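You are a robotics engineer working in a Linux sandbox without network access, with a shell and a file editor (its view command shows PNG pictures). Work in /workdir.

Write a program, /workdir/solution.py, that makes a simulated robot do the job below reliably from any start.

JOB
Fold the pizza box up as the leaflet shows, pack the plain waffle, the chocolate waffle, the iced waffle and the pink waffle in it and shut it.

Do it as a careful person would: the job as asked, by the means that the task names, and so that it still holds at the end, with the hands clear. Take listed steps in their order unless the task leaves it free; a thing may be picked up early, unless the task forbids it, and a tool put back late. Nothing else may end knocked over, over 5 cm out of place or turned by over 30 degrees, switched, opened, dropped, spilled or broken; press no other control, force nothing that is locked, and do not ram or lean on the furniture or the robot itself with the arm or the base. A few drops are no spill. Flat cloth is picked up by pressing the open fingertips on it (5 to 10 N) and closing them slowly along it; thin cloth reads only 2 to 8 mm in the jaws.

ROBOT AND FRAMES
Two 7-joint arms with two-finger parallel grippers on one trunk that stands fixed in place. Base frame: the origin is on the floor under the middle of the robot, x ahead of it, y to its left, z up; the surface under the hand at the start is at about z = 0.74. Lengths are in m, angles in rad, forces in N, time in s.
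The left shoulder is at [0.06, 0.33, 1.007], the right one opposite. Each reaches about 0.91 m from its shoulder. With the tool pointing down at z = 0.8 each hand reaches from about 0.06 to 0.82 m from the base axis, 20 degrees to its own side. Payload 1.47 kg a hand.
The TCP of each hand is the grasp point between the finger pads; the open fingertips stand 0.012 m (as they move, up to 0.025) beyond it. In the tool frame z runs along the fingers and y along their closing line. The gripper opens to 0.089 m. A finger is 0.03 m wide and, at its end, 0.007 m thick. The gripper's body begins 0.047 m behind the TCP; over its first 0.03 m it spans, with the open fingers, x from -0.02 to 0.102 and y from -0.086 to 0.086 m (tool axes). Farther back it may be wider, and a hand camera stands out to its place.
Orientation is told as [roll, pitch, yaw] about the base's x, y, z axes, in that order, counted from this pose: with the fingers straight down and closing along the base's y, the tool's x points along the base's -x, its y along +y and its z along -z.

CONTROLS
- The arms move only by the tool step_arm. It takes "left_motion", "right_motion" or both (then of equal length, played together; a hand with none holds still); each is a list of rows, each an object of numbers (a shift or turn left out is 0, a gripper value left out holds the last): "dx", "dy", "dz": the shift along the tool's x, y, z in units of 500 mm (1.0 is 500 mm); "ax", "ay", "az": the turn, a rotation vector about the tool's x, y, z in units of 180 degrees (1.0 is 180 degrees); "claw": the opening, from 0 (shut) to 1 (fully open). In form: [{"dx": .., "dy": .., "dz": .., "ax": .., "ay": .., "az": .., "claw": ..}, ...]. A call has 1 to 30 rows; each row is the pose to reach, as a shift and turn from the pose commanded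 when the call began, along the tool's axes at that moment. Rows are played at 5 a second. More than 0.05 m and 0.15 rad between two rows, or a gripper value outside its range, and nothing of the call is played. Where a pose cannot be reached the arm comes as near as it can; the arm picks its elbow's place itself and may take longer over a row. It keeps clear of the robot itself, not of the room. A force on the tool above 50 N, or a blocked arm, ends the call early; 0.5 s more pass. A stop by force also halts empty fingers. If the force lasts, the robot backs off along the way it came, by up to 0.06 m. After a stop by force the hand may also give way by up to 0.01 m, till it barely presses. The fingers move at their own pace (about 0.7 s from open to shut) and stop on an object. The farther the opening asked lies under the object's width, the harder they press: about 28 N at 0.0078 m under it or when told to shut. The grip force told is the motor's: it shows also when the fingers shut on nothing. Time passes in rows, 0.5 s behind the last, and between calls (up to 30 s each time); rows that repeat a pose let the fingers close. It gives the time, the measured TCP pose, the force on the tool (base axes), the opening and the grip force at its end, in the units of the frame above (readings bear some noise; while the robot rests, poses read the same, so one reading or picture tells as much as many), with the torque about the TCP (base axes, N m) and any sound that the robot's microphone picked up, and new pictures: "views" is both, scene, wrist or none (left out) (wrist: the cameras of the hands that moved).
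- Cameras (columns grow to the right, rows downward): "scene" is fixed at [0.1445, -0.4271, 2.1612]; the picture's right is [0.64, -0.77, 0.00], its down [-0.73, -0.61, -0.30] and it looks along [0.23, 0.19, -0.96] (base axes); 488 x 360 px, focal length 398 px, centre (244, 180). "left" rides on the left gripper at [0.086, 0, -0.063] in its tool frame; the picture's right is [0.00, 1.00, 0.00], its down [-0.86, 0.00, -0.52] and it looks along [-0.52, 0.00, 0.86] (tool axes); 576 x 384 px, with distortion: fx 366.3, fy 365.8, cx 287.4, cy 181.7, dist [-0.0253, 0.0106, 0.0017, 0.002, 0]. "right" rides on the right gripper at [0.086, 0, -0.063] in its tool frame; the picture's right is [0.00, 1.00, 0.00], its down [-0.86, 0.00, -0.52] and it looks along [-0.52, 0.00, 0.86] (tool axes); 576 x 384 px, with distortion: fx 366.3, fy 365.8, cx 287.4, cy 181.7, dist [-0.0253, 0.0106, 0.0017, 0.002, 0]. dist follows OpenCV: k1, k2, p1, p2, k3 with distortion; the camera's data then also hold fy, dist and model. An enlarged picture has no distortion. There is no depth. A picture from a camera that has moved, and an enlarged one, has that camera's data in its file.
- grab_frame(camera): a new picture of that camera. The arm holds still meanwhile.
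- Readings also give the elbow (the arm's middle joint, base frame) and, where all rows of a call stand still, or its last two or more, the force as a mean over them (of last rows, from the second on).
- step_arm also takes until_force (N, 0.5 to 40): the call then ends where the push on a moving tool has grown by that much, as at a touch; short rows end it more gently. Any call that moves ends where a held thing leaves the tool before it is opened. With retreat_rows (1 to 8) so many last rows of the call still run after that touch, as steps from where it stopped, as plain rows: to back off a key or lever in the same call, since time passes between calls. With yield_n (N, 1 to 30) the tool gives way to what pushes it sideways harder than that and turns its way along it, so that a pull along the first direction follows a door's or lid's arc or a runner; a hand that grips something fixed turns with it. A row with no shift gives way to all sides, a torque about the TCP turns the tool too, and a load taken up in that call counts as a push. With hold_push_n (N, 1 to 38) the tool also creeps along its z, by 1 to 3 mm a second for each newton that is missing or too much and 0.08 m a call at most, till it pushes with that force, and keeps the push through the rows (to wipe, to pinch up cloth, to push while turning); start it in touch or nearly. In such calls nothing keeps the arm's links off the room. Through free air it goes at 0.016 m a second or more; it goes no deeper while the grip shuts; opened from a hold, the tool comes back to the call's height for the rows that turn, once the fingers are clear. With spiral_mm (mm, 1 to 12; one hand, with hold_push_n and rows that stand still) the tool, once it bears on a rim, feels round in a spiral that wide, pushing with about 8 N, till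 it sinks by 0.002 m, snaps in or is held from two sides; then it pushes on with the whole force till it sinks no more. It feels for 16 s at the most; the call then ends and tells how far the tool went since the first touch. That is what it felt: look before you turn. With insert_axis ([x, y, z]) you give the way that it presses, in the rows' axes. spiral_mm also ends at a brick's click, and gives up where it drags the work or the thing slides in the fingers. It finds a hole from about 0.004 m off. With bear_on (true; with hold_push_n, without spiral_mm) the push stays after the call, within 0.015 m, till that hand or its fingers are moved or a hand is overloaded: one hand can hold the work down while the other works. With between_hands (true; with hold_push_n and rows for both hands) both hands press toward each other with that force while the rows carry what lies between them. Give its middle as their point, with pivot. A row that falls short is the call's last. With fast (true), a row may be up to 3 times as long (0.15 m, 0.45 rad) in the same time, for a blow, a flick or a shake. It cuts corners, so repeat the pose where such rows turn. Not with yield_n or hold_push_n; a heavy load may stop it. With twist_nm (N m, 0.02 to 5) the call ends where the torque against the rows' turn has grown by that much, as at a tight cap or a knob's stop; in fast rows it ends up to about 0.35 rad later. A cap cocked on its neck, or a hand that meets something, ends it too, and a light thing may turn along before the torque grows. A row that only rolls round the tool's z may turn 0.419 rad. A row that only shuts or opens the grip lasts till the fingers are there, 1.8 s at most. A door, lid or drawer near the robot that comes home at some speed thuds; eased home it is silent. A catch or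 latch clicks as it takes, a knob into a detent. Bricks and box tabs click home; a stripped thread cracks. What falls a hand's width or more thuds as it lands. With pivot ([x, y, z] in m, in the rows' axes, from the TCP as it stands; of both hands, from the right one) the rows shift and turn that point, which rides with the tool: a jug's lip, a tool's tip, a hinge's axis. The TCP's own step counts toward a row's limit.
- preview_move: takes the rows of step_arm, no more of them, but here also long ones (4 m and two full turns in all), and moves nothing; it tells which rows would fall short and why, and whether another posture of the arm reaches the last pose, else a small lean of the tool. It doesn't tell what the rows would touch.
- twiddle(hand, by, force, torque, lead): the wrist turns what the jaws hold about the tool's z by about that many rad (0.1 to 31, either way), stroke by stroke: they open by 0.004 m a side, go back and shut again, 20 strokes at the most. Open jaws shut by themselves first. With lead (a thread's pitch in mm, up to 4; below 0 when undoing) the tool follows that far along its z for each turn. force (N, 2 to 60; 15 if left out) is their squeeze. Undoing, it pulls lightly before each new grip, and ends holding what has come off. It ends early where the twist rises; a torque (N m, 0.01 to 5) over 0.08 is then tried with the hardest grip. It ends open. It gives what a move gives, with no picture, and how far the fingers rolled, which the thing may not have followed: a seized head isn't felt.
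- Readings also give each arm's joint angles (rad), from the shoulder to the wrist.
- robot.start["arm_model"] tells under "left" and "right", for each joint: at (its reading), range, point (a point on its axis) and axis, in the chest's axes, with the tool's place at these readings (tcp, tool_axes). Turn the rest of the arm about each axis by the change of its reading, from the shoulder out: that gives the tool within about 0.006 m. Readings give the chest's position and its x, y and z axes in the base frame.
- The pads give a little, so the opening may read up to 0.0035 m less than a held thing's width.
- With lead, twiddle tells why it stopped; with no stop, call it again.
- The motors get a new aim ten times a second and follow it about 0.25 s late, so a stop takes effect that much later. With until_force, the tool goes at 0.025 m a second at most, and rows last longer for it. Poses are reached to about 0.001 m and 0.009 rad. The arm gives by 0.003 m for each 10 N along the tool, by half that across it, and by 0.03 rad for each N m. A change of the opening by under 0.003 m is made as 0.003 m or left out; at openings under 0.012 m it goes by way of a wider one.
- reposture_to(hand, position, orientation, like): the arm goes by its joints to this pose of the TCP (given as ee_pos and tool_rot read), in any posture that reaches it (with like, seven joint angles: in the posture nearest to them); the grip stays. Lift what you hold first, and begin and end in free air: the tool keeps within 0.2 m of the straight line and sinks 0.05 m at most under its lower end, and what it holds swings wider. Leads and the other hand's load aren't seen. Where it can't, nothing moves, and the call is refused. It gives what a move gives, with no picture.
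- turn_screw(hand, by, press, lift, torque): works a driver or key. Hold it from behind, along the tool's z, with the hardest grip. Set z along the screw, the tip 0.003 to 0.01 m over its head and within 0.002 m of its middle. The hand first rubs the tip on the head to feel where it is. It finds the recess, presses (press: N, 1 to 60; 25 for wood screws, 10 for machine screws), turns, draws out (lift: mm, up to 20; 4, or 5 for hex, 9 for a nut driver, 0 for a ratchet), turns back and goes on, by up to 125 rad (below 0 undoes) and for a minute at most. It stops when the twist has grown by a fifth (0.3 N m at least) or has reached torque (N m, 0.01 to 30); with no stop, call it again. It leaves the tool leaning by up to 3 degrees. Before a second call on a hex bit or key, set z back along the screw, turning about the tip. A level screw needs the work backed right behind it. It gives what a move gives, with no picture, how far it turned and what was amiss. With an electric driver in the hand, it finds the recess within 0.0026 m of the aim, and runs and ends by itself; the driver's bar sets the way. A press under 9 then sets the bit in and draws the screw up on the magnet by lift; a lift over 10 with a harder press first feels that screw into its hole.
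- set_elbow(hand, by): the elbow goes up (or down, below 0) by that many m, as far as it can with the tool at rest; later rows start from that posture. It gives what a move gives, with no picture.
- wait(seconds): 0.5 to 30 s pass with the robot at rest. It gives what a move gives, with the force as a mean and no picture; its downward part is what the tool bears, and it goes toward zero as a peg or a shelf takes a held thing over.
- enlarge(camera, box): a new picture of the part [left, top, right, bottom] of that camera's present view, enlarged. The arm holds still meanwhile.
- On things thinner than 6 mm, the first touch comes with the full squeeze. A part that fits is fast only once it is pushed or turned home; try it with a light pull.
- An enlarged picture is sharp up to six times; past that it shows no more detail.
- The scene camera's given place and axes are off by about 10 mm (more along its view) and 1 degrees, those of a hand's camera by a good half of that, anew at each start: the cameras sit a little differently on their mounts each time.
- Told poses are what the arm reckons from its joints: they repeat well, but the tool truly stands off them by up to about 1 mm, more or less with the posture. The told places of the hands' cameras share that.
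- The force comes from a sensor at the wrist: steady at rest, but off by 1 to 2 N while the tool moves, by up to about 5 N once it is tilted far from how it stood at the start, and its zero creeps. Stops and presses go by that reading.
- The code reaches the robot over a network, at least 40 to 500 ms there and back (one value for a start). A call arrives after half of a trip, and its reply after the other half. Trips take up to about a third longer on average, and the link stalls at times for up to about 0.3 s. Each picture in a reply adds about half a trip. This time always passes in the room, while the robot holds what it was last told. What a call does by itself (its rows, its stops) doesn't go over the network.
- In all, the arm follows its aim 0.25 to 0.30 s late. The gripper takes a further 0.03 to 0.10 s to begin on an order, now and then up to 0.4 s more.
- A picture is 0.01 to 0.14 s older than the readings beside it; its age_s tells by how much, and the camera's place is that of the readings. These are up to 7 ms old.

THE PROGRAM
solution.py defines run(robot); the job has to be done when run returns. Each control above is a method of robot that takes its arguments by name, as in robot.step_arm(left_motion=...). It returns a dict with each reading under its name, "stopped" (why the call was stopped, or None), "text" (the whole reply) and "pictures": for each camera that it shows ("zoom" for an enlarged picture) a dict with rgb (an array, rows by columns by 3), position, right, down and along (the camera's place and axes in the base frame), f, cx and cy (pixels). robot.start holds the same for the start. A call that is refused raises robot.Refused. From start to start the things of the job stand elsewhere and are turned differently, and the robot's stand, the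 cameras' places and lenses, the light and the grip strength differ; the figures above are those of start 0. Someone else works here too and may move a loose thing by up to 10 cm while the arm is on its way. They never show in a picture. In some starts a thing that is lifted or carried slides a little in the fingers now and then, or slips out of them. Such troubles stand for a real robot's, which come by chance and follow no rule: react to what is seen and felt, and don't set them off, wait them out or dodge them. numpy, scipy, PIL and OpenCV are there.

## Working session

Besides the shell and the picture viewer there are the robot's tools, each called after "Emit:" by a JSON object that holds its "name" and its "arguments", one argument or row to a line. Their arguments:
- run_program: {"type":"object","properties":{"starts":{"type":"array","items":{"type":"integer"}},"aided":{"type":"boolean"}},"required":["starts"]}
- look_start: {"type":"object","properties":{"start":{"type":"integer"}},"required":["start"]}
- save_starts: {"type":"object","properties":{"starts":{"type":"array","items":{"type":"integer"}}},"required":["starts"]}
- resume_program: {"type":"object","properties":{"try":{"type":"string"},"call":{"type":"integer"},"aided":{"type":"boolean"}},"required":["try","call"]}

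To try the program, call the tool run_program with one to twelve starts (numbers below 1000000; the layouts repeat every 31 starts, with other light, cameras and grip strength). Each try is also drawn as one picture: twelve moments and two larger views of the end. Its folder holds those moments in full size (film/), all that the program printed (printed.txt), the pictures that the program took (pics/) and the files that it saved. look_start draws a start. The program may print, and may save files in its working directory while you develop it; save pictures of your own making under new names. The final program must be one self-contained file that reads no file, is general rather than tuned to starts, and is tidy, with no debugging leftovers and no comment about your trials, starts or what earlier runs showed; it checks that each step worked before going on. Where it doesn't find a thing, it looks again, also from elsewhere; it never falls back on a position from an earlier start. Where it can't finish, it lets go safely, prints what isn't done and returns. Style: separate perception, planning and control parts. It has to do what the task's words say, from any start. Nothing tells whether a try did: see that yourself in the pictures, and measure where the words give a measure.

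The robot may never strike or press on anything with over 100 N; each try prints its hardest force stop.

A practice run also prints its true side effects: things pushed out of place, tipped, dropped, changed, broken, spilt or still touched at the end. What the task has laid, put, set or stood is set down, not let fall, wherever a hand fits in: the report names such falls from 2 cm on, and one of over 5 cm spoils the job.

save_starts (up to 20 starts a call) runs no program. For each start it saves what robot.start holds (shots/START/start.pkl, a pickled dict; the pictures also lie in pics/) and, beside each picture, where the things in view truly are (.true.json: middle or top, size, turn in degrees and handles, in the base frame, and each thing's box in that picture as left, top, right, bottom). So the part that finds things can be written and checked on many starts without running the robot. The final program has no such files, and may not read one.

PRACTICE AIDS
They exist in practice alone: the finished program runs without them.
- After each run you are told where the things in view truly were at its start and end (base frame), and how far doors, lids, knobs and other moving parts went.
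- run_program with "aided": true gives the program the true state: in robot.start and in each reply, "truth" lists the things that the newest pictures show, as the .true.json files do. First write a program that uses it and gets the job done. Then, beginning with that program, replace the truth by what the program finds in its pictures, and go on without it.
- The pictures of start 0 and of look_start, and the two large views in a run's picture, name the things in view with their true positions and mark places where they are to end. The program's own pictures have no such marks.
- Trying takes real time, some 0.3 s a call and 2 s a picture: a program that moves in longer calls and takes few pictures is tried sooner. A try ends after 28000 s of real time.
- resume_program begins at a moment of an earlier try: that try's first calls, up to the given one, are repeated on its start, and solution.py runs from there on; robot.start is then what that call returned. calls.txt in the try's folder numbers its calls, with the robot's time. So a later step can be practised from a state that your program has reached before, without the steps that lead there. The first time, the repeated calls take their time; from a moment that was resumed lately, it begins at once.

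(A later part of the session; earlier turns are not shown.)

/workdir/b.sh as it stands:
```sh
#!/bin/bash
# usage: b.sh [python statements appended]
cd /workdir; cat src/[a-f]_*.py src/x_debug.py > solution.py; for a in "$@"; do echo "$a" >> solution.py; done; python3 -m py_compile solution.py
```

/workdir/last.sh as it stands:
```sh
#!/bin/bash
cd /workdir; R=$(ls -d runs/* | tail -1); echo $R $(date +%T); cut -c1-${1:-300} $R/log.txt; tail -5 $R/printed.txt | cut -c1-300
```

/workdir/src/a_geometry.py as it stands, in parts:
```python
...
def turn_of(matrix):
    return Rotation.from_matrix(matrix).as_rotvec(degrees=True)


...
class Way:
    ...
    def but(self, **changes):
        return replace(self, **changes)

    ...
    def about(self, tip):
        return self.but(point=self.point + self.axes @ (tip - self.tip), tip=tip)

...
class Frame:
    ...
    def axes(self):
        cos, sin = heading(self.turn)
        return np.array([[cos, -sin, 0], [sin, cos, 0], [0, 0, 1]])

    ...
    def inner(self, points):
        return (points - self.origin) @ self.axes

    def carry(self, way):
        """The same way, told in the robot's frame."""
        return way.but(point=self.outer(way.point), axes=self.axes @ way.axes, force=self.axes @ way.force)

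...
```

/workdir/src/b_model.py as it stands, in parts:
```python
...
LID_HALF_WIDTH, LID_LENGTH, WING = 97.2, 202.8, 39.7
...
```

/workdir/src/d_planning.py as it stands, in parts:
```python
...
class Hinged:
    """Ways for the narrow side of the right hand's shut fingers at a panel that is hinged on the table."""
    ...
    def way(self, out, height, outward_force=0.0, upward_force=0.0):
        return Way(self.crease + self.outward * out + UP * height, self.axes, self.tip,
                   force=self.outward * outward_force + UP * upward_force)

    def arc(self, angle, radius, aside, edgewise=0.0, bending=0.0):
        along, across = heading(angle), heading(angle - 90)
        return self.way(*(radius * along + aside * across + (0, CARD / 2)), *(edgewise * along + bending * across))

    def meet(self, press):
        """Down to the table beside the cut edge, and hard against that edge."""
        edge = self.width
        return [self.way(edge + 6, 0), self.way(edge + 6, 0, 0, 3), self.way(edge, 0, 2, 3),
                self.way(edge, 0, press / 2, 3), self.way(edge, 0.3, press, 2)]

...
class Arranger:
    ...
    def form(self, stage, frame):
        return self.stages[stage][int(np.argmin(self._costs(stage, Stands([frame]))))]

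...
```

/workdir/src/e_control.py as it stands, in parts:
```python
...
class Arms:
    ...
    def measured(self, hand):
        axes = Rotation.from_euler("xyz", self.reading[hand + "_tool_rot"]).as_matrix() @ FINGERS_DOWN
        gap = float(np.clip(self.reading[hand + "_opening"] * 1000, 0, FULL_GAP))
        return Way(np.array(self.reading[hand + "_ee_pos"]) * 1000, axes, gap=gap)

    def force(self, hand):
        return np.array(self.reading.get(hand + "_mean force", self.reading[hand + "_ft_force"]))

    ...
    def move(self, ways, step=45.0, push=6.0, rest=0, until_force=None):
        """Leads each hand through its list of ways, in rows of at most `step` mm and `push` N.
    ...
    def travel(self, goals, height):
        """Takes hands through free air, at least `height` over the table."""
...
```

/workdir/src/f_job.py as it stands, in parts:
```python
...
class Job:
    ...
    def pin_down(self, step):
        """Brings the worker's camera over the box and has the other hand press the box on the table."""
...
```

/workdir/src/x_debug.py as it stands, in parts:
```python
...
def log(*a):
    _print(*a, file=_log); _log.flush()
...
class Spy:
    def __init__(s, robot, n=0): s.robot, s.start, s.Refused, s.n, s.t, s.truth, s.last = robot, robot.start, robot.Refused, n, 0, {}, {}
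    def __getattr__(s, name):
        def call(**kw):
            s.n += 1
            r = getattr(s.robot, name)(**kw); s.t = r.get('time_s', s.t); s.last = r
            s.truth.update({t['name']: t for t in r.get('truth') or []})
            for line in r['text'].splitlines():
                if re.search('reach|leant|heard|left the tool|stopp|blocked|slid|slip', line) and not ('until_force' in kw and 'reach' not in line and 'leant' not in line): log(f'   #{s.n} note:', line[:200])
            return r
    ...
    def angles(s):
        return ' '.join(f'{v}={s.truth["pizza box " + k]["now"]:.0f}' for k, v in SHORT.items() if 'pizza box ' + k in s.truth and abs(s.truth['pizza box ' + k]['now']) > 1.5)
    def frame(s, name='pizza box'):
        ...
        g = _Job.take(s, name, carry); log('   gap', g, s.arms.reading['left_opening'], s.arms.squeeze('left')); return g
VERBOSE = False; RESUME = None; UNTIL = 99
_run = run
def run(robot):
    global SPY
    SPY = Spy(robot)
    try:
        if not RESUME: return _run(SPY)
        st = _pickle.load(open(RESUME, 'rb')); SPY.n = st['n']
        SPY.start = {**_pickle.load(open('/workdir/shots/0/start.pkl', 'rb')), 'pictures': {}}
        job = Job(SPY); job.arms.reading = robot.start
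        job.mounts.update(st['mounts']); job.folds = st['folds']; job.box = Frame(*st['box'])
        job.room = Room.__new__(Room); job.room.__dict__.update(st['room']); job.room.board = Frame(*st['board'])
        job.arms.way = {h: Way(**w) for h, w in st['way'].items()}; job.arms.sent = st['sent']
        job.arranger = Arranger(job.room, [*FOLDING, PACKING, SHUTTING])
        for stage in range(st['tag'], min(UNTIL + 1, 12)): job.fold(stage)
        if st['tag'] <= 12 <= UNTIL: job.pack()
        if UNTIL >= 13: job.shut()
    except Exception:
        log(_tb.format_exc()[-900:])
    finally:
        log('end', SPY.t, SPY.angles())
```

```bash
cd /workdir && cut -c1-200 runs/063_start21/log.txt
```

```text
  #29 fit scene+right [ 503.8 -111.4    0. ] agr 0.88 doubt 0.2 err [0.8 1.6 0. ]
== 0 call 29 t=52 
  #31 fit right [ 504.1 -111.3   -0. ] agr 0.77 doubt 0.5 err [ 1.1  1.7 -0. ]
  #33 press left 32 [-0.1 -1.4 26. ]
  #34 fit right [ 504.  -112.5   -0. ] agr 0.72 doubt 0.6 err [ 1.   0.5 -0. ]
  play far side form 0 margin [46.8]
    #37 [20. -0.  2.] [20. -1.  2.] [-13.  -1.  27.] [-1.  -0.5  0. ] 
    #38 [19. -0.  9.] [17. -1.  9.] [-11.  -1.  26.] [-1.  -0.5  0. ] fS=45
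    #42 [ 6.  0. 25.] [ 4. -2. 27.] [-3. -1. 26.] [-1.  -0.5  0. ] fS=162 fF=-79 fB=-79
  #47 fit right [ 503.9 -111.5   -0.1] agr 0.76 doubt 0.6 err [ 0.9  1.5 -0.1]
  took far side True 90 | fS=88 fF=-40 fB=-40
== 1 call 47 t=109 fS=88 fF=-40 fB=-40
  #49 fit right [ 504.  -111.8   -0.1] agr 0.75 doubt 0.6 err [ 1.   1.2 -0.1]
  #51 press left 32 [-0.3 -1.2 25.9]
  #52 fit right [ 503.6 -112.5   -0.1] agr 0.67 doubt 0.6 err [ 0.6  0.5 -0.1]
  play near side form 0 margin [24.]
    #55 [-20.  -0.   2.] [-19.  -2.   1.] [12. -1. 25.] [-0.6 -0.5  0.1] fS=88 fF=-40 fB=-40
    #56 [-19.   0.   9.] [-19.  -4.  13.] [12. -1. 25.] [-0.6 -0.5  0.1] fS=88 nS=46 fF=-40 fB=-40
    #60 [-6.  0. 25.] [-13.  -3.  34.] [ 4. -0. 26.] [-0.6 -0.5  0.1] fS=88 nS=162 fF=-40 nF=-79 fB=-40 nB=-79
  #65 fit right [ 503.9 -112.3    0. ] agr 0.76 doubt 0.6 err [0.9 0.7 0. ]
  took near side True 90 | fS=88 nS=88 fF=-40 nF=-40 fB=-40 nB=-40
== 2 call 65 t=153 fS=88 nS=88 fF=-40 nF=-40 fB=-40 nB=-40
  #67 fit left [ 503.6 -111.     0. ] agr 0.75 doubt 0.3 err [0.6 2.  0. ]
  #69 press right 25 [ 2.1 -0.8 18.5]
  #70 fit left [ 503.5 -111.     0.1] agr 0.73 doubt 0.3 err [0.5 1.  0.1]
  play far front ear form 1 margin [63.9]
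  #81 fit left [ 501.7 -110.7    0.7] agr 0.67 doubt 0.4 err [-0.3  1.3 -0.3]
  took far front ear True 90 | fS=89 nS=88 fF=86 nF=-40 fB=-40 nB=-40
== 3 call 81 t=188 fS=89 nS=88 fF=86 nF=-40 fB=-40 nB=-40
  #83 fit left [ 502.1 -110.8    0.6] agr 0.68 doubt 0.3 err [ 0.1  1.2 -0.4]
  #85 press right 25 [ 1.3  0.3 19.1]
  #86 fit left [ 502.2 -110.7    0.7] agr 0.69 doubt 0.3 err [ 0.2  1.3 -0.3]
  play near front ear form 0 margin [65.]
  #97 fit left [ 501.6 -110.8    0.6] agr 0.63 doubt 0.3 err [-0.4  1.2 -0.4]
  took near front ear True 90 | fS=89 nS=88 fF=86 nF=86 fB=-40 nB=-40
== 4 call 97 t=224 fS=89 nS=88 fF=86 nF=86 fB=-40 nB=-40
  #99 fit left [ 501.9 -110.6    0.6] agr 0.61 doubt 0.3 err [-0.   1.4 -0.4]
  #101 press right 36 [ 1.1  0.2 29.5]
  #102 fit left [ 501.9 -110.8    0.6] agr 0.70 doubt 0.3 err [-0.1  1.2 -0.4]
  play front wall form 0 margin [22.6]
    #105 [-0. 18.  2.] [ 0. 19. -0.] [  1. -11.  31.] [ 0.1 -1.2  0.4] fS=89 nS=88 fF=86 nF=86 fB=-40 nB=-40
    #106 [-0. 15. 12.] [-1. 12. 13.] [  0. -10.  30.] [ 0.1 -1.2  0.4] fS=89 nS=88 fF=86 nF=86 fB=-40 nB=-40 WT=11 IW=51
    #108 [-0.  3. -2.] [-1.  2. -1.] [ 1. -1. 30.] [ 0.1 -1.2  0.4] fS=89 nS=88 fF=86 nF=86 fB=-40 nB=-40 FW=26 WT=11 IW=42
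    #109 [0. 3. 2.] [0. 1. 2.] [-0. -2. 31.] [ 0.1 -1.2  0.4] fS=88 nS=87 fF=89 nF=89 fB=-40 nB=-40 FW=88 WT=11 IW=41
    #110 [-0.  9. 20.] [ 0.  5. 16.] [ 0. -6. 30.] [ 0.1 -1.2  0.4] fS=88 nS=87 fF=94 nF=94 fB=-40 nB=-40 FW=91 WT=24 IW=49
    #111 [ 0.  0. 13.] [ 0. -1.  8.] [ 1.  0. 30.] [ 0.1 -1.2  0.4] fS=89 nS=89 fF=89 nF=89 fB=-40 nB=-40 FW=88 WT=86 IW=43
    #112 [-0. -6.  1.] [-0. -3.  4.] [ 1.  4. 30.] [ 0.1 -1.2 -0.6] fS=90 nS=90 fF=90 nF=90 fB=-40 nB=-40 FW=89 WT=97 IW=62
    #113 [  0. -23.  -6.] [ -0. -19.   0.] [ 1. 15. 29.] [ 0.1 -1.2 -0.6] fS=90 nS=90 fF=90 nF=90 fB=-40 nB=-40 FW=90 WT=72 IW=108
   #115 note: heard: click, click
    #115 [ 0.  0. 20.] [ 1. -2. 16.] [ 1.  0. 30.] [ 0.1 -1.2 -0.6] fS=90 nS=90 fF=90 nF=90 fB=-40 nB=-40 FW=89 WT=86 IW=94
  #120 fit left [ 501.7 -111.7    0.5] agr 0.67 doubt 0.9 err [-0.3  0.3  0.5]
  took front wall True 90 | fS=90 nS=90 fF=90 nF=90 fB=-40 nB=-40 FW=89 WT=86 IW=94
== 5 call 120 t=290 fS=90 nS=90 fF=90 nF=90 fB=-40 nB=-40 FW=89 WT=86 IW=94
  #122 fit right [ 502.3 -111.2    0.5] agr 0.79 doubt 0.7 err [0.3 0.8 0.5]
  #124 press left 25 [-0.5 -1.  20.4]
  #125 fit right [ 502.1 -111.2    0.5] agr 0.69 doubt 0.7 err [ 0.1 -0.2  0.5]
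  play far back ear form 0 margin [65.]
  #133 fit right [ 502.5 -111.5    0.4] agr 0.80 doubt 0.6 err [ 0.5 -0.5  0.4]
  took far back ear True 90 | fS=90 nS=90 fF=90 nF=90 fB=89 nB=-40 FW=89 WT=86 IW=94
== 6 call 133 t=319 fS=90 nS=90 fF=90 nF=90 fB=89 nB=-40 FW=89 WT=86 IW=94
  #135 fit right [ 502.  -111.5    0.4] agr 0.79 doubt 0.7 err [ 0.  -0.5  0.4]
  #137 press left 25 [ 1.1 -2.8 19.7]
  #138 fit right [ 502.  -111.3    0.4] agr 0.67 doubt 0.7 err [-0.  -0.3  0.4]
  play near back ear form 0 margin [51.1]
  #146 fit right [ 501.8 -111.7    0.4] agr 0.77 doubt 0.6 err [ 0.8 -0.7  0.4]
  took near back ear True 90 | fS=90 nS=90 fF=90 nF=90 fB=89 nB=89 FW=89 WT=86 IW=94
== 7 call 146 t=348 fS=90 nS=90 fF=90 nF=90 fB=89 nB=89 FW=89 WT=86 IW=94
  #148 fit right [ 501.8 -112.4    0.5] agr 0.76 doubt 0.8 err [ 0.8 -1.4  0.5]
  #150 press left 27 [ 0.6 -2.1 23.3]
  #151 fit right [ 501.6 -112.4    0.5] agr 0.76 doubt 0.8 err [ 0.6 -1.4  0.5]
  play flap form 1 margin [18.4]
    #154 [  0. -19.   2.] [ -1. -19.   2.] [-0. 12. 24.] [-0.6  1.4 -0.5] fS=90 nS=90 fF=90 nF=90 fB=89 nB=89 FW=89 WT=86 IW=94
    #155 [  0. -19.   7.] [ -2. -16.  11.] [ 1. 11. 23.] [-0.6  1.4 -0.5] fS=90 nS=90 fF=90 nF=90 fB=89 nB=89 FW=89 WT=86 IW=94 FL=49
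    #158 [ 0. -7.  0.] [ 0. -4.  2.] [-0.  3. 24.] [-0.6  1.4 -0.5] fS=90 nS=90 fF=90 nF=90 fB=89 nB=89 FW=89 WT=86 IW=94 FL=76
  #163 fit right [ 501.4 -112.1    0.5] agr 0.68 doubt 0.8 err [ 0.4 -1.1  0.5]
  took flap True 35 | fS=90 nS=90 fF=90 nF=90 fB=89 nB=89 FW=89 WT=86 IW=94 FL=37
== 8 call 163 t=387 fS=90 nS=90 fF=90 nF=90 fB=89 nB=89 FW=89 WT=86 IW=94 FL=37
  #165 fit right [ 501.9 -111.1    0.4] agr 0.74 doubt 0.6 err [ 0.9 -0.1  0.4]
  #167 press left 20 [ 0.6 -0.3 15.9]
  #168 fit right [ 501.6 -111.     0.5] agr 0.65 doubt 0.7 err [ 0.6 -0.   0.5]
  play back wall form 0 margin [61.]
    #173 [ 0. -0. -1.] [ 1. -0.  1.] [ 0.  0. 15.] [-0.6  0.  -0.5] fS=90 nS=90 fF=90 nF=90 fB=89 nB=89 FW=89 WT=86 IW=94 BW=87 LID=11 FL=38
  #179 fit right [ 500.7 -111.1    0.5] agr 0.55 doubt 0.9 err [-0.3 -1.1 -0.5]
  took back wall True 55 | fS=90 nS=90 fF=90 nF=90 fB=89 nB=89 FW=89 WT=86 IW=94 BW=6 LID=-2 FL=48
== 9 call 179 t=426 fS=90 nS=90 fF=90 nF=90 fB=89 nB=89 FW=89 WT=86 IW=94 BW=6 LID=-2 FL=48
  #181 fit right [ 502.5 -112.4    0.5] agr 0.37 doubt 1.2 err [ 1.5 -2.4 -0.5]
  #183 press left 27 [ 1.3 -3.1 22.8]
  #184 fit right [ 500.9 -111.4    0.6] agr 0.62 doubt 0.8 err [-0.1 -0.4 -0.4]
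  play far wing form 1 margin [21.7]
    #187 [19. -0.  2.] [19.  0.  2.] [-13.  -3.  24.] [0.1 0.4 0.4] fS=90 nS=90 fF=90 nF=90 fB=89 nB=88 FW=89 WT=86 IW=94 BW=4 FL=48
    #188 [19.  0.  8.] [ 0. -0.  0.] [-12.  -2.  24.] [0.1 0.4 0.4] fS=90 nS=90 fF=90 nF=90 fB=89 nB=88 FW=89 WT=86 IW=94 BW=4 fW=3 FL=48
    #192 [ 4. -0. 31.] [-9.  1. 28.] [ 1. -5. 22.] [0.1 0.4 0.4] fS=90 nS=90 fF=90 nF=90 fB=89 nB=88 FW=89 WT=86 IW=94 BW=4 fW=3 FL=48
  #197 fit right [ 502.2 -112.4   -0.1] agr 0.42 doubt 1.0 err [ 1.1 -2.4 -1.1]
  took far wing False 30 | fS=90 nS=90 fF=90 nF=90 fB=89 nB=88 FW=89 WT=86 IW=94 BW=4 LID=-2 fW=3 FL=48
  #199 fit right [ 501.7 -112.4   -0.1] agr 0.44 doubt 1.0 err [ 0.7 -2.5 -1.1]
  #201 press left 27 [-1.2 -1.4 24.2]
  #202 fit right [ 501.1 -111.7    0.7] agr 0.57 doubt 1.0 err [ 0.1 -0.7 -0.3]
  play far wing form 1 margin [21.4]
    #205 [19.  0.  2.] [20. -0.  2.] [-14.  -1.  26.] [-0.1  0.7  0.3] fS=90 nS=90 fF=90 nF=90 fB=89 nB=88 FW=89 WT=86 IW=94 BW=4 fW=3 FL=48
    #206 [19. -0.  8.] [16. -0.  8.] [-13.  -1.  25.] [-0.1  0.7  0.3] fS=90 nS=90 fF=90 nF=90 fB=89 nB=88 FW=89 WT=86 IW=94 BW=4 fW=48 FL=48
    #210 [ 4.  0. 31.] [-5. -0. 32.] [-0. -4. 23.] [-0.1  0.7  0.3] fS=90 nS=90 fF=90 nF=90 fB=89 nB=88 FW=89 WT=86 IW=94 BW=4 fW=172 FL=48
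  #215 fit right [ 502.2 -112.4    0.4] agr 0.48 doubt 1.2 err [ 1.2 -2.4 -0.6]
  took far wing True 100 | fS=90 nS=90 fF=90 nF=90 fB=89 nB=88 FW=89 WT=86 IW=94 BW=4 LID=-2 fW=99 FL=48
== 10 call 215 t=518 fS=90 nS=90 fF=90 nF=90 fB=89 nB=88 FW=89 WT=86 IW=94 BW=4 LID=-2 fW=99 FL=48
  #217 fit right [ 501.9 -112.    -0. ] agr 0.54 doubt 1.0 err [ 0.9 -2.  -1. ]
  #219 press left 27 [-2.1  1.2 25.6]
  #220 fit right [ 501.2 -111.2    0.4] agr 0.60 doubt 1.0 err [ 0.2 -1.2 -0.6]
  play near wing form 0 margin [0.]
    #223 [-19.  -0.   2.] [-19.  -1.   0.] [11.  1. 24.] [-0.2  1.2  0.6] fS=90 nS=90 fF=90 nF=90 fB=89 nB=88 FW=89 WT=86 IW=94 BW=3 fW=99 FL=48
    #224 [-19.  -0.   8.] [-15.   2.   9.] [11.  0. 24.] [-0.2  1.2  0.6] fS=90 nS=90 fF=90 nF=90 fB=89 nB=88 FW=89 WT=86 IW=94 BW=3 fW=99 nW=50 FL=48
    #228 [-4. -0. 31.] [-6.  1. 28.] [ 1.  1. 24.] [-0.2  1.2  0.6] fS=90 nS=90 fF=90 nF=90 fB=89 nB=88 FW=89 WT=86 IW=94 BW=3 fW=99 nW=172 FL=48
  #233 fit right [ 502.7 -112.2   -0. ] agr 0.60 doubt 1.3 err [ 1.6 -2.2 -1. ]
  took near wing True 100 | fS=90 nS=90 fF=90 nF=90 fB=89 nB=88 FW=89 WT=86 IW=94 BW=3 LID=-2 fW=99 nW=97 FL=48
== 11 call 233 t=563 fS=90 nS=90 fF=90 nF=90 fB=89 nB=88 FW=89 WT=86 IW=94 BW=3 LID=-2 fW=99 nW=97 FL=48
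  #235 fit right [ 501.3 -110.6    0.6] agr 0.70 doubt 0.8 err [ 0.3 -0.6 -0.4]
  #237 press left 20 [ 0.7 -1.8 15.7]
  #238 fit right [ 501.7 -110.6    0.5] agr 0.61 doubt 0.8 err [ 0.7 -0.6 -0.5]
  play lid form 0 margin [61.]
    #243 [ 0. -0. -1.] [-1. -1. -7.] [-0. -1. 18.] [-0.7 -0.4  0.5] fS=90 nS=90 fF=90 nF=90 fB=89 nB=88 FW=89 WT=86 IW=94 BW=90 LID=6 fW=99 nW=97 FL=38
  #249 fit right [ 500.1 -112.7    0.9] agr 0.74 doubt 0.7 err [ 0.1 -0.7 -0.1]
  took lid True 25 | fS=90 nS=90 fF=90 nF=90 fB=89 nB=89 FW=89 WT=86 IW=94 BW=28 fW=99 nW=97 FL=48
== 12 call 249 t=601 fS=90 nS=90 fF=90 nF=90 fB=89 nB=89 FW=89 WT=86 IW=94 BW=28 fW=99 nW=97 FL=48
  #251 fit right [ 500.5 -112.7    0.8] agr 0.77 doubt 1.1 err [ 0.5 -0.7 -0.2]
  #253 spot plain [ 91. 161.] [554. 262.   6.] 8.0 err [0.1 1.  0. ] [0.554, 0.261, 0.757] 0
  #253 spot chocolate [ 90. 126.] [466. 256.   0.] 8.0 err [ 0.  0. -1.] [0.466, 0.256, 0.757] 0
  #253 spot iced [ 86. 140.] [547. 387.   0.] 8.0 err [-0.  1.  1.] [0.547, 0.386, 0.757] 0
  #253 spot pink [ 83. 158.] [459. 382.   5.] 8.0 err [0.1 1.  0. ] [0.459, 0.381, 0.757] 0
  take plain 0 -1 False [44.  34.5  0. ]
  #255 spot plain [ 87. 172.] [555. 262.   6.] 8.0 err [1.1 0.9 0. ] [0.554, 0.261, 0.757] 0
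   gap 47.0 0.0475 1.9
  #261 fit right [ 500.4 -113.     0.9] agr 0.72 doubt 1.3 err [ 0.4 -1.  -0.1]
  #262 spot plain [ 70. 147.] [545.  -77.6  90. ] 73.0 err [ 1.4 -2.  -1. ] [0.543, -0.079, 0.822] 0
   #267 note: left hand out of reach, approached as far as the arm can: row 1 (row 1: joint 1 at its end (1 is at the shoulder); short by 0.027 m and 0.0 rad)
  #269 spot plain [65. 86.] [574.  -76.6   0. ] 3.0 err [  0.9 -30.   89. ] [0.544, -0.078, 0.752] 0
  take plain 0 -1 False [44.  34.5  0. ]
   #270 note: left hand out of reach, approached as far as the arm can: row 9 (row 9: joint 1 at its end (1 is at the shoulder); short by 0.013 m and 0.14 rad)
   #271 note: left hand out of reach, approached as far as the arm can: row 2 (row 2: joint 1 at its end (1 is at the shoulder); short by 0.021 m and 0.035 rad)
!! trying again: a move fell short: out of reach
   #273 note: left hand out of reach, approached as far as the arm can: row 1 (row 1: joint 1 at its end (1 is at the shoulder); short by 0.023 m and 0.0 rad)
!! not done: a move fell short: out of reach
   #274 note: left hand out of reach, approached as far as the arm can: row 5 (row 5: joint 1 at its end (1 is at the shoulder); short by 0.011 m and 0.0 rad)
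y
    raise Trouble(f"a move fell short: {stopped or 'out of reach'}")
<run_path>.Trouble: a move fell short: out of reach

During handling of the above exception, another exception occurred:

Traceback (most recent call last):
  File "solution.py", line 1659, in run
    if not RESUME: return _run(SPY)
                          ~~~~^^^^^
  File "solution.py", line 1588, in run
    job.let_go()
    ~~~~~~~~~~^^
  File "solution.py", line 1445, in let_go
    self.arms.move({hand: [way.lifted(2), opened, opened, opened, opened.lifted(self.HOVER)]}, 15)
    ~~~~~~~~~~~~~~^^^^^^^^^^^^^^^^^^^^^^^^^^^^^^^^^^^^^^^^^^^^^^^^^^^^^^^^^^^^^^^^^^^^^^^^^^^^^^^^
  File "solution.py", line 1215, in move
    rows = self._play(rows, until_force)
  File "solution.py", line 1262, in _play
    raise Trouble(f"a move fell short: {stopped or 'out of reach'}")
<run_path>.Trouble: a move fell short: out of reach

end 652.0 fS=90 nS=90 fF=90 nF=90 fB=89 nB=89 FW=89 WT=86 IW=94 BW=28 fW=99 nW=97 FL=48
```

View /workdir/runs/063_start21/film.png

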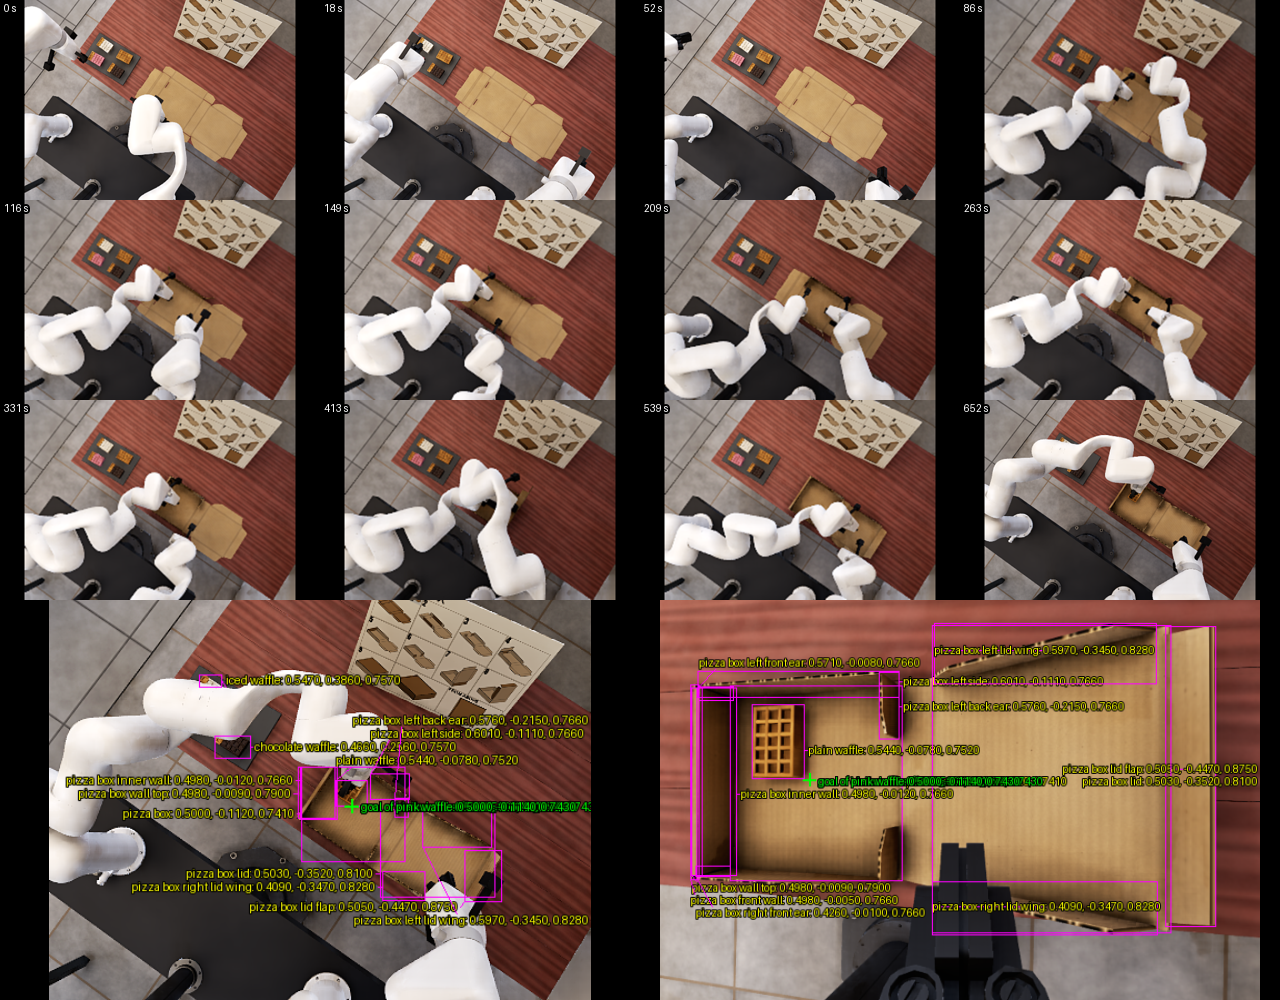

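```bash
cd /workdir && wc -l src/*; sed 's/fS=90 nS=90 fF=90 nF=90//; s/FW=89 WT=86 IW=93//' runs/063_start9/log.txt | awk '/^== 1 /{s=1} /^== 7 /{s=0} !s' | cut -c1-170 | head -75; ls runs/063_start9/pics | head -8; ls runs/063_start9/pics | wc -l
```

```text
  149 src/a_geometry.py
   99 src/b_model.py
  317 src/c_perception.py
  529 src/d_planning.py
  191 src/e_control.py
  303 src/f_job.py
   29 src/t_survey.py
   85 src/x_debug.py
 1702 total
  #29 fit scene+right [ 609.5 -247.5    4.9] agr 0.95 doubt 0.2 err [-0.4  1.5 -0.1]
== 0 call 29 t=44 
  #32 press right 20 [ 1.4  0.5 18.2]
   #34 note: stopped in row 5 (right hand): the held thing left the tool; the commanded pose is now the measured one
  #38 fit right [526.4 -74.3   0.6] agr 0.13 doubt 2.7 err [-2.1 29.9 -2.4]
  #39 fit right [ 530.4 -100.6    3.5] agr 0.79 doubt 0.4 err [0.6 3.4 0.5]
  #41 fit right [ 530.  -101.     3.4] agr 0.74 doubt 0.5 err [0.1 3.  0.4]
  #43 press left 32 [ 0.2 -2.3 29.6]
  #44 fit right [ 530.  -102.     3.4] agr 0.69 doubt 0.5 err [0.1 2.  0.4]
  play far side form 0 margin [15.4]
    #47 [20. -0.  2.] [21. -0.  1.] [-14.  -2.  31.] [-0.1 -2.  -0.4] 
    #48 [19. -0.  9.] [17. -1.  9.] [-14.  -2.  31.] [-0.1 -2.  -0.4] fS=46
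    #52 [ 6.  0. 25.] [ 6. -2. 26.] [-3. -2. 29.] [-0.1 -2.  -0.4] fS=162 fF=-79 fB=-79
  #57 fit right [ 530.1 -101.4    3.4] agr 0.75 doubt 0.6 err [0.2 2.6 0.4]
  took far side True 90 | fS=87 fF=-39 fB=-40
== 7 call 165 t=354  fB=88 nB=88 
  #167 fit right [516.3 -63.    1.2] agr 0.64 doubt 0.8 err [-0.7  0.1  0.2]
  #169 press left 27 [ 1.  -1.7 23. ]
  #170 fit right [516.1 -63.3   1.2] agr 0.67 doubt 0.8 err [-0.9 -0.3  0.2]
  play flap form 0 margin [22.4]
    #173 [ -0. -19.   2.] [ -1. -20.   0.] [-0. 13. 24.] [ 0.9  0.3 -0.2]  fB=88 nB=88 
    #174 [ -0. -19.   7.] [ -4. -15.  11.] [ 2. 10. 21.] [-0.1  0.3 -0.2]  fB=88 nB=88  FL=50
    #177 [-0. -7.  0.] [-0. -4.  2.] [ 1.  2. 23.] [-0.1  0.3 -0.2]  fB=88 nB=88  FL=77
  #182 fit right [515.8 -62.2   1.3] agr 0.66 doubt 0.8 err [-0.2  0.9  0.3]
  took flap True 40 |  fB=88 nB=88  FL=37
== 8 call 182 t=388  fB=88 nB=88  FL=37
  #184 fit right [515.9 -61.9   1.2] agr 0.70 doubt 0.7 err [-0.1  1.1  0.2]
  #186 press left 20 [-1.1 -0.8 15.5]
  #187 fit right [515.9 -61.7   1.2] agr 0.60 doubt 0.8 err [-0.   1.3  0.2]
  play back wall form 0 margin [29.]
    #192 [ 0. -0. -1.] [ 2. -0.  1.] [-1. -0. 16.] [ 0.1 -0.3 -0.2]  fB=88 nB=88  BW=87 LID=11 FL=39
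  #198 fit right [515.9 -61.    1.3] agr 0.52 doubt 0.9 err [-0.1  1.   0.3]
  took back wall True 55 |  fB=88 nB=88  BW=7 LID=-2 FL=47
== 9 call 198 t=423  fB=88 nB=88  BW=7 LID=-2 FL=47
  #200 fit right [516.6 -62.2   2.5] agr 0.45 doubt 1.4 err [ 0.6 -0.2  1.5]
  #202 press left 27 [-1.  -0.3 23.3]
  #203 fit right [516.1 -61.7   1.3] agr 0.55 doubt 0.9 err [0.1 0.3 0.3]
  play far wing form 0 margin [29.]
    #206 [19.  0.  2.] [17. -1.  2.] [-13.  -2.  23.] [-0.1 -0.3 -0.3]  fB=88 nB=88  BW=4 FL=47
    #207 [19. -0.  8.] [-1. -0.  0.] [-12.  -3.  23.] [-0.1 -0.3 -0.3]  fB=88 nB=88  BW=4 fW=3 FL=47
    #211 [ 4.  0. 31.] [-12.  -2.  27.] [ 1. -4. 21.] [-0.1 -0.3 -0.3]  fB=88 nB=88  BW=4 fW=3 FL=47
  #216 fit right [516.6 -62.4   0.8] agr 0.34 doubt 1.3 err [ 0.6 -0.4 -0.2]
  #217 fit right [515.5 -66.6   1.9] agr 0.32 doubt 1.9 err [-0.6 -4.6  0.9]
  took far wing False 25 |  fB=88 nB=88  BW=4 LID=-2 fW=3 FL=47
  #219 fit right [516.3 -62.2   1.6] agr 0.32 doubt 1.3 err [ 0.3 -0.2  0.6]
  #220 fit right [516.3 -62.3   2.2] agr 0.41 doubt 1.3 err [ 0.3 -0.3  1.2]
  #222 press left 27 [-1.5 -1.2 23.4]
  #223 fit right [516.3 -61.7   1.4] agr 0.54 doubt 0.9 err [0.4 0.3 0.4]
  play far wing form 0 margin [29.]
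    #226 [19.  0.  2.] [19.  0.  1.] [-13.  -2.  23.] [-0.4 -0.3 -0.4]  fB=88 nB=88  BW=4 fW=5 FL=47
    #227 [19.  0.  8.] [14. -1.  8.] [-10.  -3.  22.] [-0.4 -0.3 -0.4]  fB=88 nB=88  BW=4 fW=50 FL=47
    #231 [ 4. -0. 31.] [-4. -2. 29.] [ 0. -4. 20.] [-0.4 -0.3 -0.4]  fB=88 nB=88  BW=4 fW=172 FL=47
  #236 fit right [517.  -62.2   1.2] agr 0.42 doubt 1.3 err [ 1.  -0.2  0.2]
  took far wing True 95 |  fB=88 nB=88  BW=4 LID=-2 fW=98 FL=47
== 10 call 236 t=507  fB=88 nB=88  BW=4 LID=-2 fW=98 FL=47
  #238 fit right [517.  -62.    0.7] agr 0.46 doubt 1.2 err [ 1.  -0.  -0.3]
  #240 press left 27 [-2.1  0.  22.4]
  #241 fit right [516.6 -61.7   1.2] agr 0.55 doubt 1.1 err [0.6 0.3 0.2]
  play near wing form 0 margin [29.]
    #244 [-19.   0.   2.] [-19.   1.   1.] [11. -1. 22.] [-0.6 -0.3 -0.2]  fB=88 nB=88  BW=4 fW=98 FL=47
    #245 [-19.  -0.   8.] [-1. -0.  0.] [10. -0. 23.] [-1.6 -0.3 -0.2]  fB=88 nB=88  BW=4 fW=98 FL=47
    #249 [-4. -0. 31.] [-6. -1. 17.] [-2.  1. 24.] [-1.6 -0.3 -0.2]  fB=88 nB=88  BW=4 fW=98 FL=47
  #254 fit right [515.9 -63.9   0.9] agr 0.43 doubt 2.0 err [ 0.9 -1.9 -0.1]
  took near wing False 30 |  fB=88 nB=88  BW=4 LID=-2 fW=98 FL=47
  #256 fit right [516.2 -62.    0.8] agr 0.42 doubt 1.4 err [ 1.2 -0.1 -0.2]
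  #258 press left 27 [-0.  -2.  22.8]
  #259 fit right [515.3 -61.5   1.3] agr 0.60 doubt 1.0 err [0.4 0.5 0.3]
  play near wing form 0 margin [29.]
    #262 [-19.  -0.   2.] [-18.  -1.   1.] [11. -1. 22.] [-0.4 -0.5 -0.3]  fB=88 nB=88  BW=4 fW=98 FL=47
    #263 [-19.  -0.   8.] [-1. -0. -0.] [ 9.  1. 23.] [-0.4 -0.5 -0.3]  fB=88 nB=88  BW=4 fW=98 FL=47
    #267 [-4. -0. 31.] [-5. -1. 18.] [ 0.  0. 24.] [-0.4 -0.5 -0.3]  fB=88 nB=88  BW=4 fW=98 FL=47
  #272 fit right [516.4 -63.7   0.8] agr 0.42 doubt 1.9 err [ 1.4 -1.7 -0.2]
  took near wing False 35 |  fB=88 nB=88  BW=3 LID=-2 fW=98 FL=47
  #274 fit right [515.5 -61.9   0.9] agr 0.49 doubt 1.3 err [ 0.5  0.1 -0.1]
  #276 press left 27 [-1.8 -1.3 23.1]
000_left.json
000_left.png
000_right.json
000_right.png
000_scene.json
000_scene.png
004_scene.json
004_scene.png
136
```

```bash
cd /workdir && python3 - <<'E'
s=open('src/x_debug.py').read()
s=s.replace("        for stage in range(st['tag']","        if TEST: return TEST(job)\n        for stage in range(st['tag']").replace("RESUME = None;","RESUME = TEST = None;")
s=s.replace("s.truth.update({t['name']: t for t in r.get('truth') or []})","s.truth.update({t['name']: t for t in r.get('truth') or []}); s.fresh = {t['name'] for t in r.get('truth') or []}")
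s=s.replace("""if 'pizza box ' + k in s.truth and abs(s.truth['pizza box ' + k]['now']) > 1.5)""","""if 'pizza box ' + k in s.fresh and abs(s.truth['pizza box ' + k]['now']) > 1.5
                        and not (v in ('fS', 'nS', 'fF', 'nF', 'fB', 'nB', 'FW', 'WT', 'IW') and abs(s.truth['pizza box ' + k]['now'] - 89.5) < 4.6))""")
s=s.replace("robot.Refused, n, 0, {}, {}","robot.Refused, n, 0, {}, {}; s.fresh = set()")
open('src/x_debug.py','w').write(s)
E
cat > tmp/t1.py <<'E'
RESUME='/workdir/runs/063_start9/state_10.pkl'
def TEST(job):
    step=job.arranger.form(10,job.box); grip=job.pin_down(step); A=job.arms; B=job.box.axes.T
    def go(ways,st,tag):
        ways=[job.box.carry(w) for w in ways]
        A.move({'right':ways,'left':[grip.but(force=grip.force-.65*w.force*(1,1,0)) for w in ways]},st,push=3,rest=2)
        m=A.measured('right').about(ways[-1].tip); t=SPY.truth['pizza box right lid wing']
        log('  ',tag,job.box.inner(ways[-1].point),job.box.inner(m.point),B@ways[-1].force,B@A.force('right'),B@A.force('left'),t['now'],t['centre'][2],'lean',turn_of(B@m.axes@(B@ways[-1].axes).T))
    for dodge,press in ((8,19),(0,19)):
        H=Hinged((-LID_HALF_WIDTH,-255),-U,WING,U,dodge); log(dodge,press)
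        job.travel(right=job.box.carry(H.way(WING+6,70))); go([H.way(WING+6,5)],30,'down'); SPY.grab_frame(camera='right')
        m=H.meet(press); go(m[:2],4,'table'); go(m[2:],4,'edge')
        for a in (2,4,7,10,14,18,27):
            go([H.arc(a,WING,1.2,press,330/WING*min(a/18,1))],3,a)
        go([H.way(WING+6,20),H.way(WING+6,70)],8,'off')
E
./b.sh "$(cat tmp/t1.py)"
```

```text
(no output)
```

Emit:
{"name": "resume_program", "arguments": {
  "try": "063_start9",
  "call": 236,
  "aided": true
}}

```text
start 9: the program ran to its end; ended at 558 s after 31 calls; force stops 0; side effects: picnic lid is still touched; picture: runs/064_start9/film.png
truly, at the start (base frame, m): pizza box middle [0.61, -0.249, 0.741], turned -175.0 degrees; plain waffle middle [0.855, 0.036, 0.757], turned -14.0 degrees; pizza box inside top [0.61, -0.251, 0.743], turned -175.0 degrees; chocolate waffle middle [0.771, 0.062, 0.757], turned -19.0 degrees; iced waffle middle [0.892, 0.156, 0.757], turned -21.0 degrees; pink waffle middle [0.808, 0.182, 0.757], turned -15.0 degrees; pizza box right side middle [0.484, -0.26, 0.741], turned to 0.0 degrees (shut 90.0, open 0.0); pizza box right front ear middle [0.473, -0.128, 0.741], turned to -0.0 degrees (shut 90.0, open 0.0); waffle board middle [0.831, 0.109, 0.744], turned -17.0 degrees; pizza box inner wall middle [0.594, -0.065, 0.741], turned to 0.0 degrees (shut 90.0, open 0.0); pizza box right back ear middle [0.496, -0.39, 0.741], turned to 0.0 degrees (shut 90.0, open 0.0); pizza box wall top middle [0.596, -0.092, 0.741], turned to 0.0 degrees (shut 90.0, open 0.0); pizza box front wall middle [0.598, -0.119, 0.741], turned to -0.0 degrees (shut 90.0, open 0.0); pizza box back wall middle [0.621, -0.38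, 0.741], turned to -0.0 degrees (shut 90.0, open 0.0); pizza box left front ear middle [0.723, -0.107, 0.741], turned to -0.0 degrees (shut 90.0, open 0.0)
truly, at the end (base frame, m): pizza box middle [0.516, -0.062, 0.748], turned -179.0 degrees; plain waffle middle [0.855, 0.036, 0.757], turned -14.0 degrees; pizza box inside top [0.516, -0.064, 0.75], turned -179.0 degrees; chocolate waffle middle [0.771, 0.062, 0.757], turned -19.0 degrees; iced waffle middle [0.892, 0.156, 0.757], turned -21.0 degrees; pink waffle middle [0.808, 0.182, 0.757], turned -15.0 degrees; pizza box lid middle [0.521, -0.318, 0.741], turned to 0.0 degrees (shut 90.0, open 0.0); pizza box back wall middle [0.519, -0.192, 0.741], turned to 3.7 degrees (shut 90.0, open 0.0); pizza box right lid wing middle [0.406, -0.324, 0.745], turned to 10.2 degrees (shut 90.0, open 0.0); pizza box left lid wing middle [0.616, -0.319, 0.76], turned to 97.9 degrees (shut 90.0, open 0.0); pizza box left back ear middle [0.592, -0.166, 0.766], turned to 87.6 degrees (shut 90.0, open 0.0); pizza box lid flap middle [0.524, -0.432, 0.756], turned to 47.3 degrees (shut 90.0, open 0.0); pizza box right side middle [0.414, -0.066, 0.773], turned to 90.1 degrees (shut 90.0, open 0.0); pizza box left side middle [0.617, -0.061, 0.773], turned to 90.1 degrees (shut 90.0, open 0.0); pizza box inner wall middle [0.513, 0.036, 0.78], turned to 92.7 degrees (shut 90.0, open 0.0); pizza box wall top middle [0.513, 0.038, 0.803], turned to 86.4 degrees (shut 90.0, open 0.0)
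truly, parts that move: pizza box right side turns from 90 (shut) to 0 (open) degrees: 0 at the start, 0 to 161.8 on the way, 90.1 at the end; pizza box right front ear turns from 90 (shut) to 0 (open) degrees: -0 at the start, -78.9 to 162.5 on the way, 89.6 at the end; pizza box inner wall turns from 90 (shut) to 0 (open) degrees: 0 at the start, 0 to 106.9 on the way, 92.7 at the end; pizza box right back ear turns from 90 (shut) to 0 (open) degrees: 0 at the start, -78.9 to 170 on the way, 87.7 at the end; pizza box wall top turns from 90 (shut) to 0 (open) degrees: 0 at the start, 0 to 97 on the way, 86.4 at the end; pizza box front wall turns from 90 (shut) to 0 (open) degrees: -0 at the start, -0 to 90.8 on the way, 89.4 at the end; pizza box back wall turns from 90 (shut) to 0 (open) degrees: -0 at the start, -0 to 86.8 on the way, 3.7 at the end; pizza box left front ear turns from 90 (shut) to 0 (open) degrees: -0 at the start, -78.9 to 166.1 on the way, 89.6 at the end
```

```bash
cd /workdir && ./last.sh 220
```

```text
runs/064_start9 02:49:56
  #238 fit right [516.9 -62.3   0.8] agr 0.48 doubt 1.1 err [ 0.9 -0.3 -0.2]
  #240 press left 27 [ 0.5 -2.6 22.3]
  #241 fit right [516.6 -61.7   1.2] agr 0.59 doubt 1.0 err [0.6 0.3 0.2]
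8 19
   down [-142.9 -255.     5. ] [-142.8 -254.7    5.7] [0. 0. 0.] [-0.3 -0.1 -0.3] [ 0.3 -2.7 22.2] 0.1 0.742 lean [-0.1  0.2  0. ]
   table [-142.9 -255.     0. ] [-144.3 -254.6   -0.5] [0. 0. 3.] [-0.6 -0.2  0.2] [ 0.3 -2.7 22.2] 0.1 0.742 lean [-0.1  0.2  0. ]
   edge [-136.9 -255.     0.3] [-136.2 -254.8   -0.3] [-19.   0.   2.] [-18.3  -1.8   0.5] [11.1 -1.2 22.6] 0.2 0.742 lean [0.  0.1 0.3]
   2 [-136.9 -255.     1.7] [-136.1 -254.9    1.8] [-19.   -0.   -0.3] [-18.8  -0.7  -0.5] [11.  -1.1 22.5] 3.1 0.742 lean [0.  0.2 0.3]
   4 [-136.9 -255.     3.1] [-135.8 -255.1    3.2] [-19.1   0.   -0.5] [-18.   -0.2  -1.2] [10.9 -1.1 22.6] 5.4 0.743 lean [0.  0.2 0.3]
   7 [-136.8 -255.     5.1] [-135.6 -254.9    6.1] [-19.3  -0.   -0.9] [-17.7   0.   -1.6] [10.8 -1.  22.6] 9.1 0.744 lean [-0.2 -0.1  0.2]
   10 [-136.5 -255.     7.2] [-135.  -255.1    8. ] [-19.5  -0.   -1.2] [-18.1  -0.2  -1.2] [10.9 -1.  22.5] 12.2 0.745 lean [-0.3 -0.2  0.1]
   14 [-136.  -255.     9.9] [-122.3 -256.3   16.2] [-20.   -0.   -1.7] [-2.6 -0.4  0.2] [10.2 -0.5 22.9] -0.0 0.741 lean [-0.2 -2.  -0.2]
   18 [-135.3 -255.    12.6] [-120.9 -255.6   19.3] [-20.6   0.   -2. ] [-0.7 -0.4  0.2] [10.  -0.3 22.9] -0.0 0.741 lean [-0.2 -2.  -0.2]
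   27 [-133.1 -255.    18.5] [-119.6 -256.3   23.5] [-20.7   0.    1.2] [-0.6 -0.2 -0.1] [10.  -0.3 22.9] -0.0 0.741 lean [-0.2 -2.  -0.2]
   off [-142.9 -255.    70. ] [-143.  -254.3   70.8] [0. 0. 0.] [-0.7 -0.3  0. ] [-4.   0.3 23.3] -0.0 0.741 lean [-0.1  0.1 -0.2]
0 19
   down [-142.9 -255.     5. ] [-143.4 -254.4    5.6] [0. 0. 0.] [-0.  -0.1 -0.1] [-4.   0.4 23.3] -0.0 0.741 lean [-0.1 -0.  -0.2]
   table [-142.9 -255.     0. ] [-144.3 -254.6   -1.3] [0. 0. 3.] [-0.5 -0.2  0.1] [-4.   0.4 23.3] -0.0 0.741 lean [-0.1 -0.  -0.2]
   edge [-136.9 -255.     0.3] [-136.8 -254.9   -0.2] [-19.   0.   2.] [-18.6   0.3   0.3] [10.2 -0.7 22.9] 0.4 0.742 lean [-0.2  0.4 -0.2]
   2 [-136.9 -255.     1.7] [-136.8 -254.8    2.1] [-19.   -0.   -0.3] [-18.4   0.3  -0.9] [10.2 -0.6 22.9] 3.7 0.743 lean [-0.1 -0.1  0. ]
   4 [-136.9 -255.     3.1] [-136.5 -254.6    3. ] [-19.1   0.   -0.5] [-18.9  -1.7  -1.2] [10.1 -0.5 23. ] 5.1 0.743 lean [-0.1 -0.1 -0.1]
   7 [-136.8 -255.     5.1] [-136.5 -254.7    5.3] [-19.3  -0.   -0.9] [-18.8  -1.2  -1.6] [10.1 -0.5 23. ] 7.8 0.744 lean [-0.1 -0.1 -0.1]
   10 [-136.5 -255.     7.2] [-135.9 -254.7    7.9] [-19.5  -0.   -1.2] [-19.5  -0.9  -2. ] [10.1 -0.6 23. ] 11.8 0.745 lean [-0.1  0.1 -0. ]
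   14 [-136.  -255.     9.9] [-135.2 -254.8   10.2] [-20.   -0.   -1.7] [-19.7  -0.3  -2.2] [10.2  0.5 23.2] 15.5 0.747 lean [-0.1  0.1 -0.2]
   18 [-135.3 -255.    12.6] [-134.1 -254.8   13.8] [-20.6   0.   -2. ] [-20.3  -1.   -0.3] [10.3  0.4 23.1] 21.1 0.748 lean [-0.1  0.  -0. ]
   27 [-133.1 -255.    18.5] [-131.5 -254.9   19.5] [-20.7   0.    1.2] [-20.6  -0.2   3.3] [10.4  0.3 23.1] 29.8 0.751 lean [-0.  -0.2 -0.1]
   off [-142.9 -255.    70. ] [-143.  -254.    70.6] [0. 0. 0.] [-0.7 -0.2  0.1] [-3.5 -0.  23.6] 10.2 0.745 lean [-0.1  0.1 -0. ]
end 557.7 BW=4 fW=98 nW=10 FL=47
```

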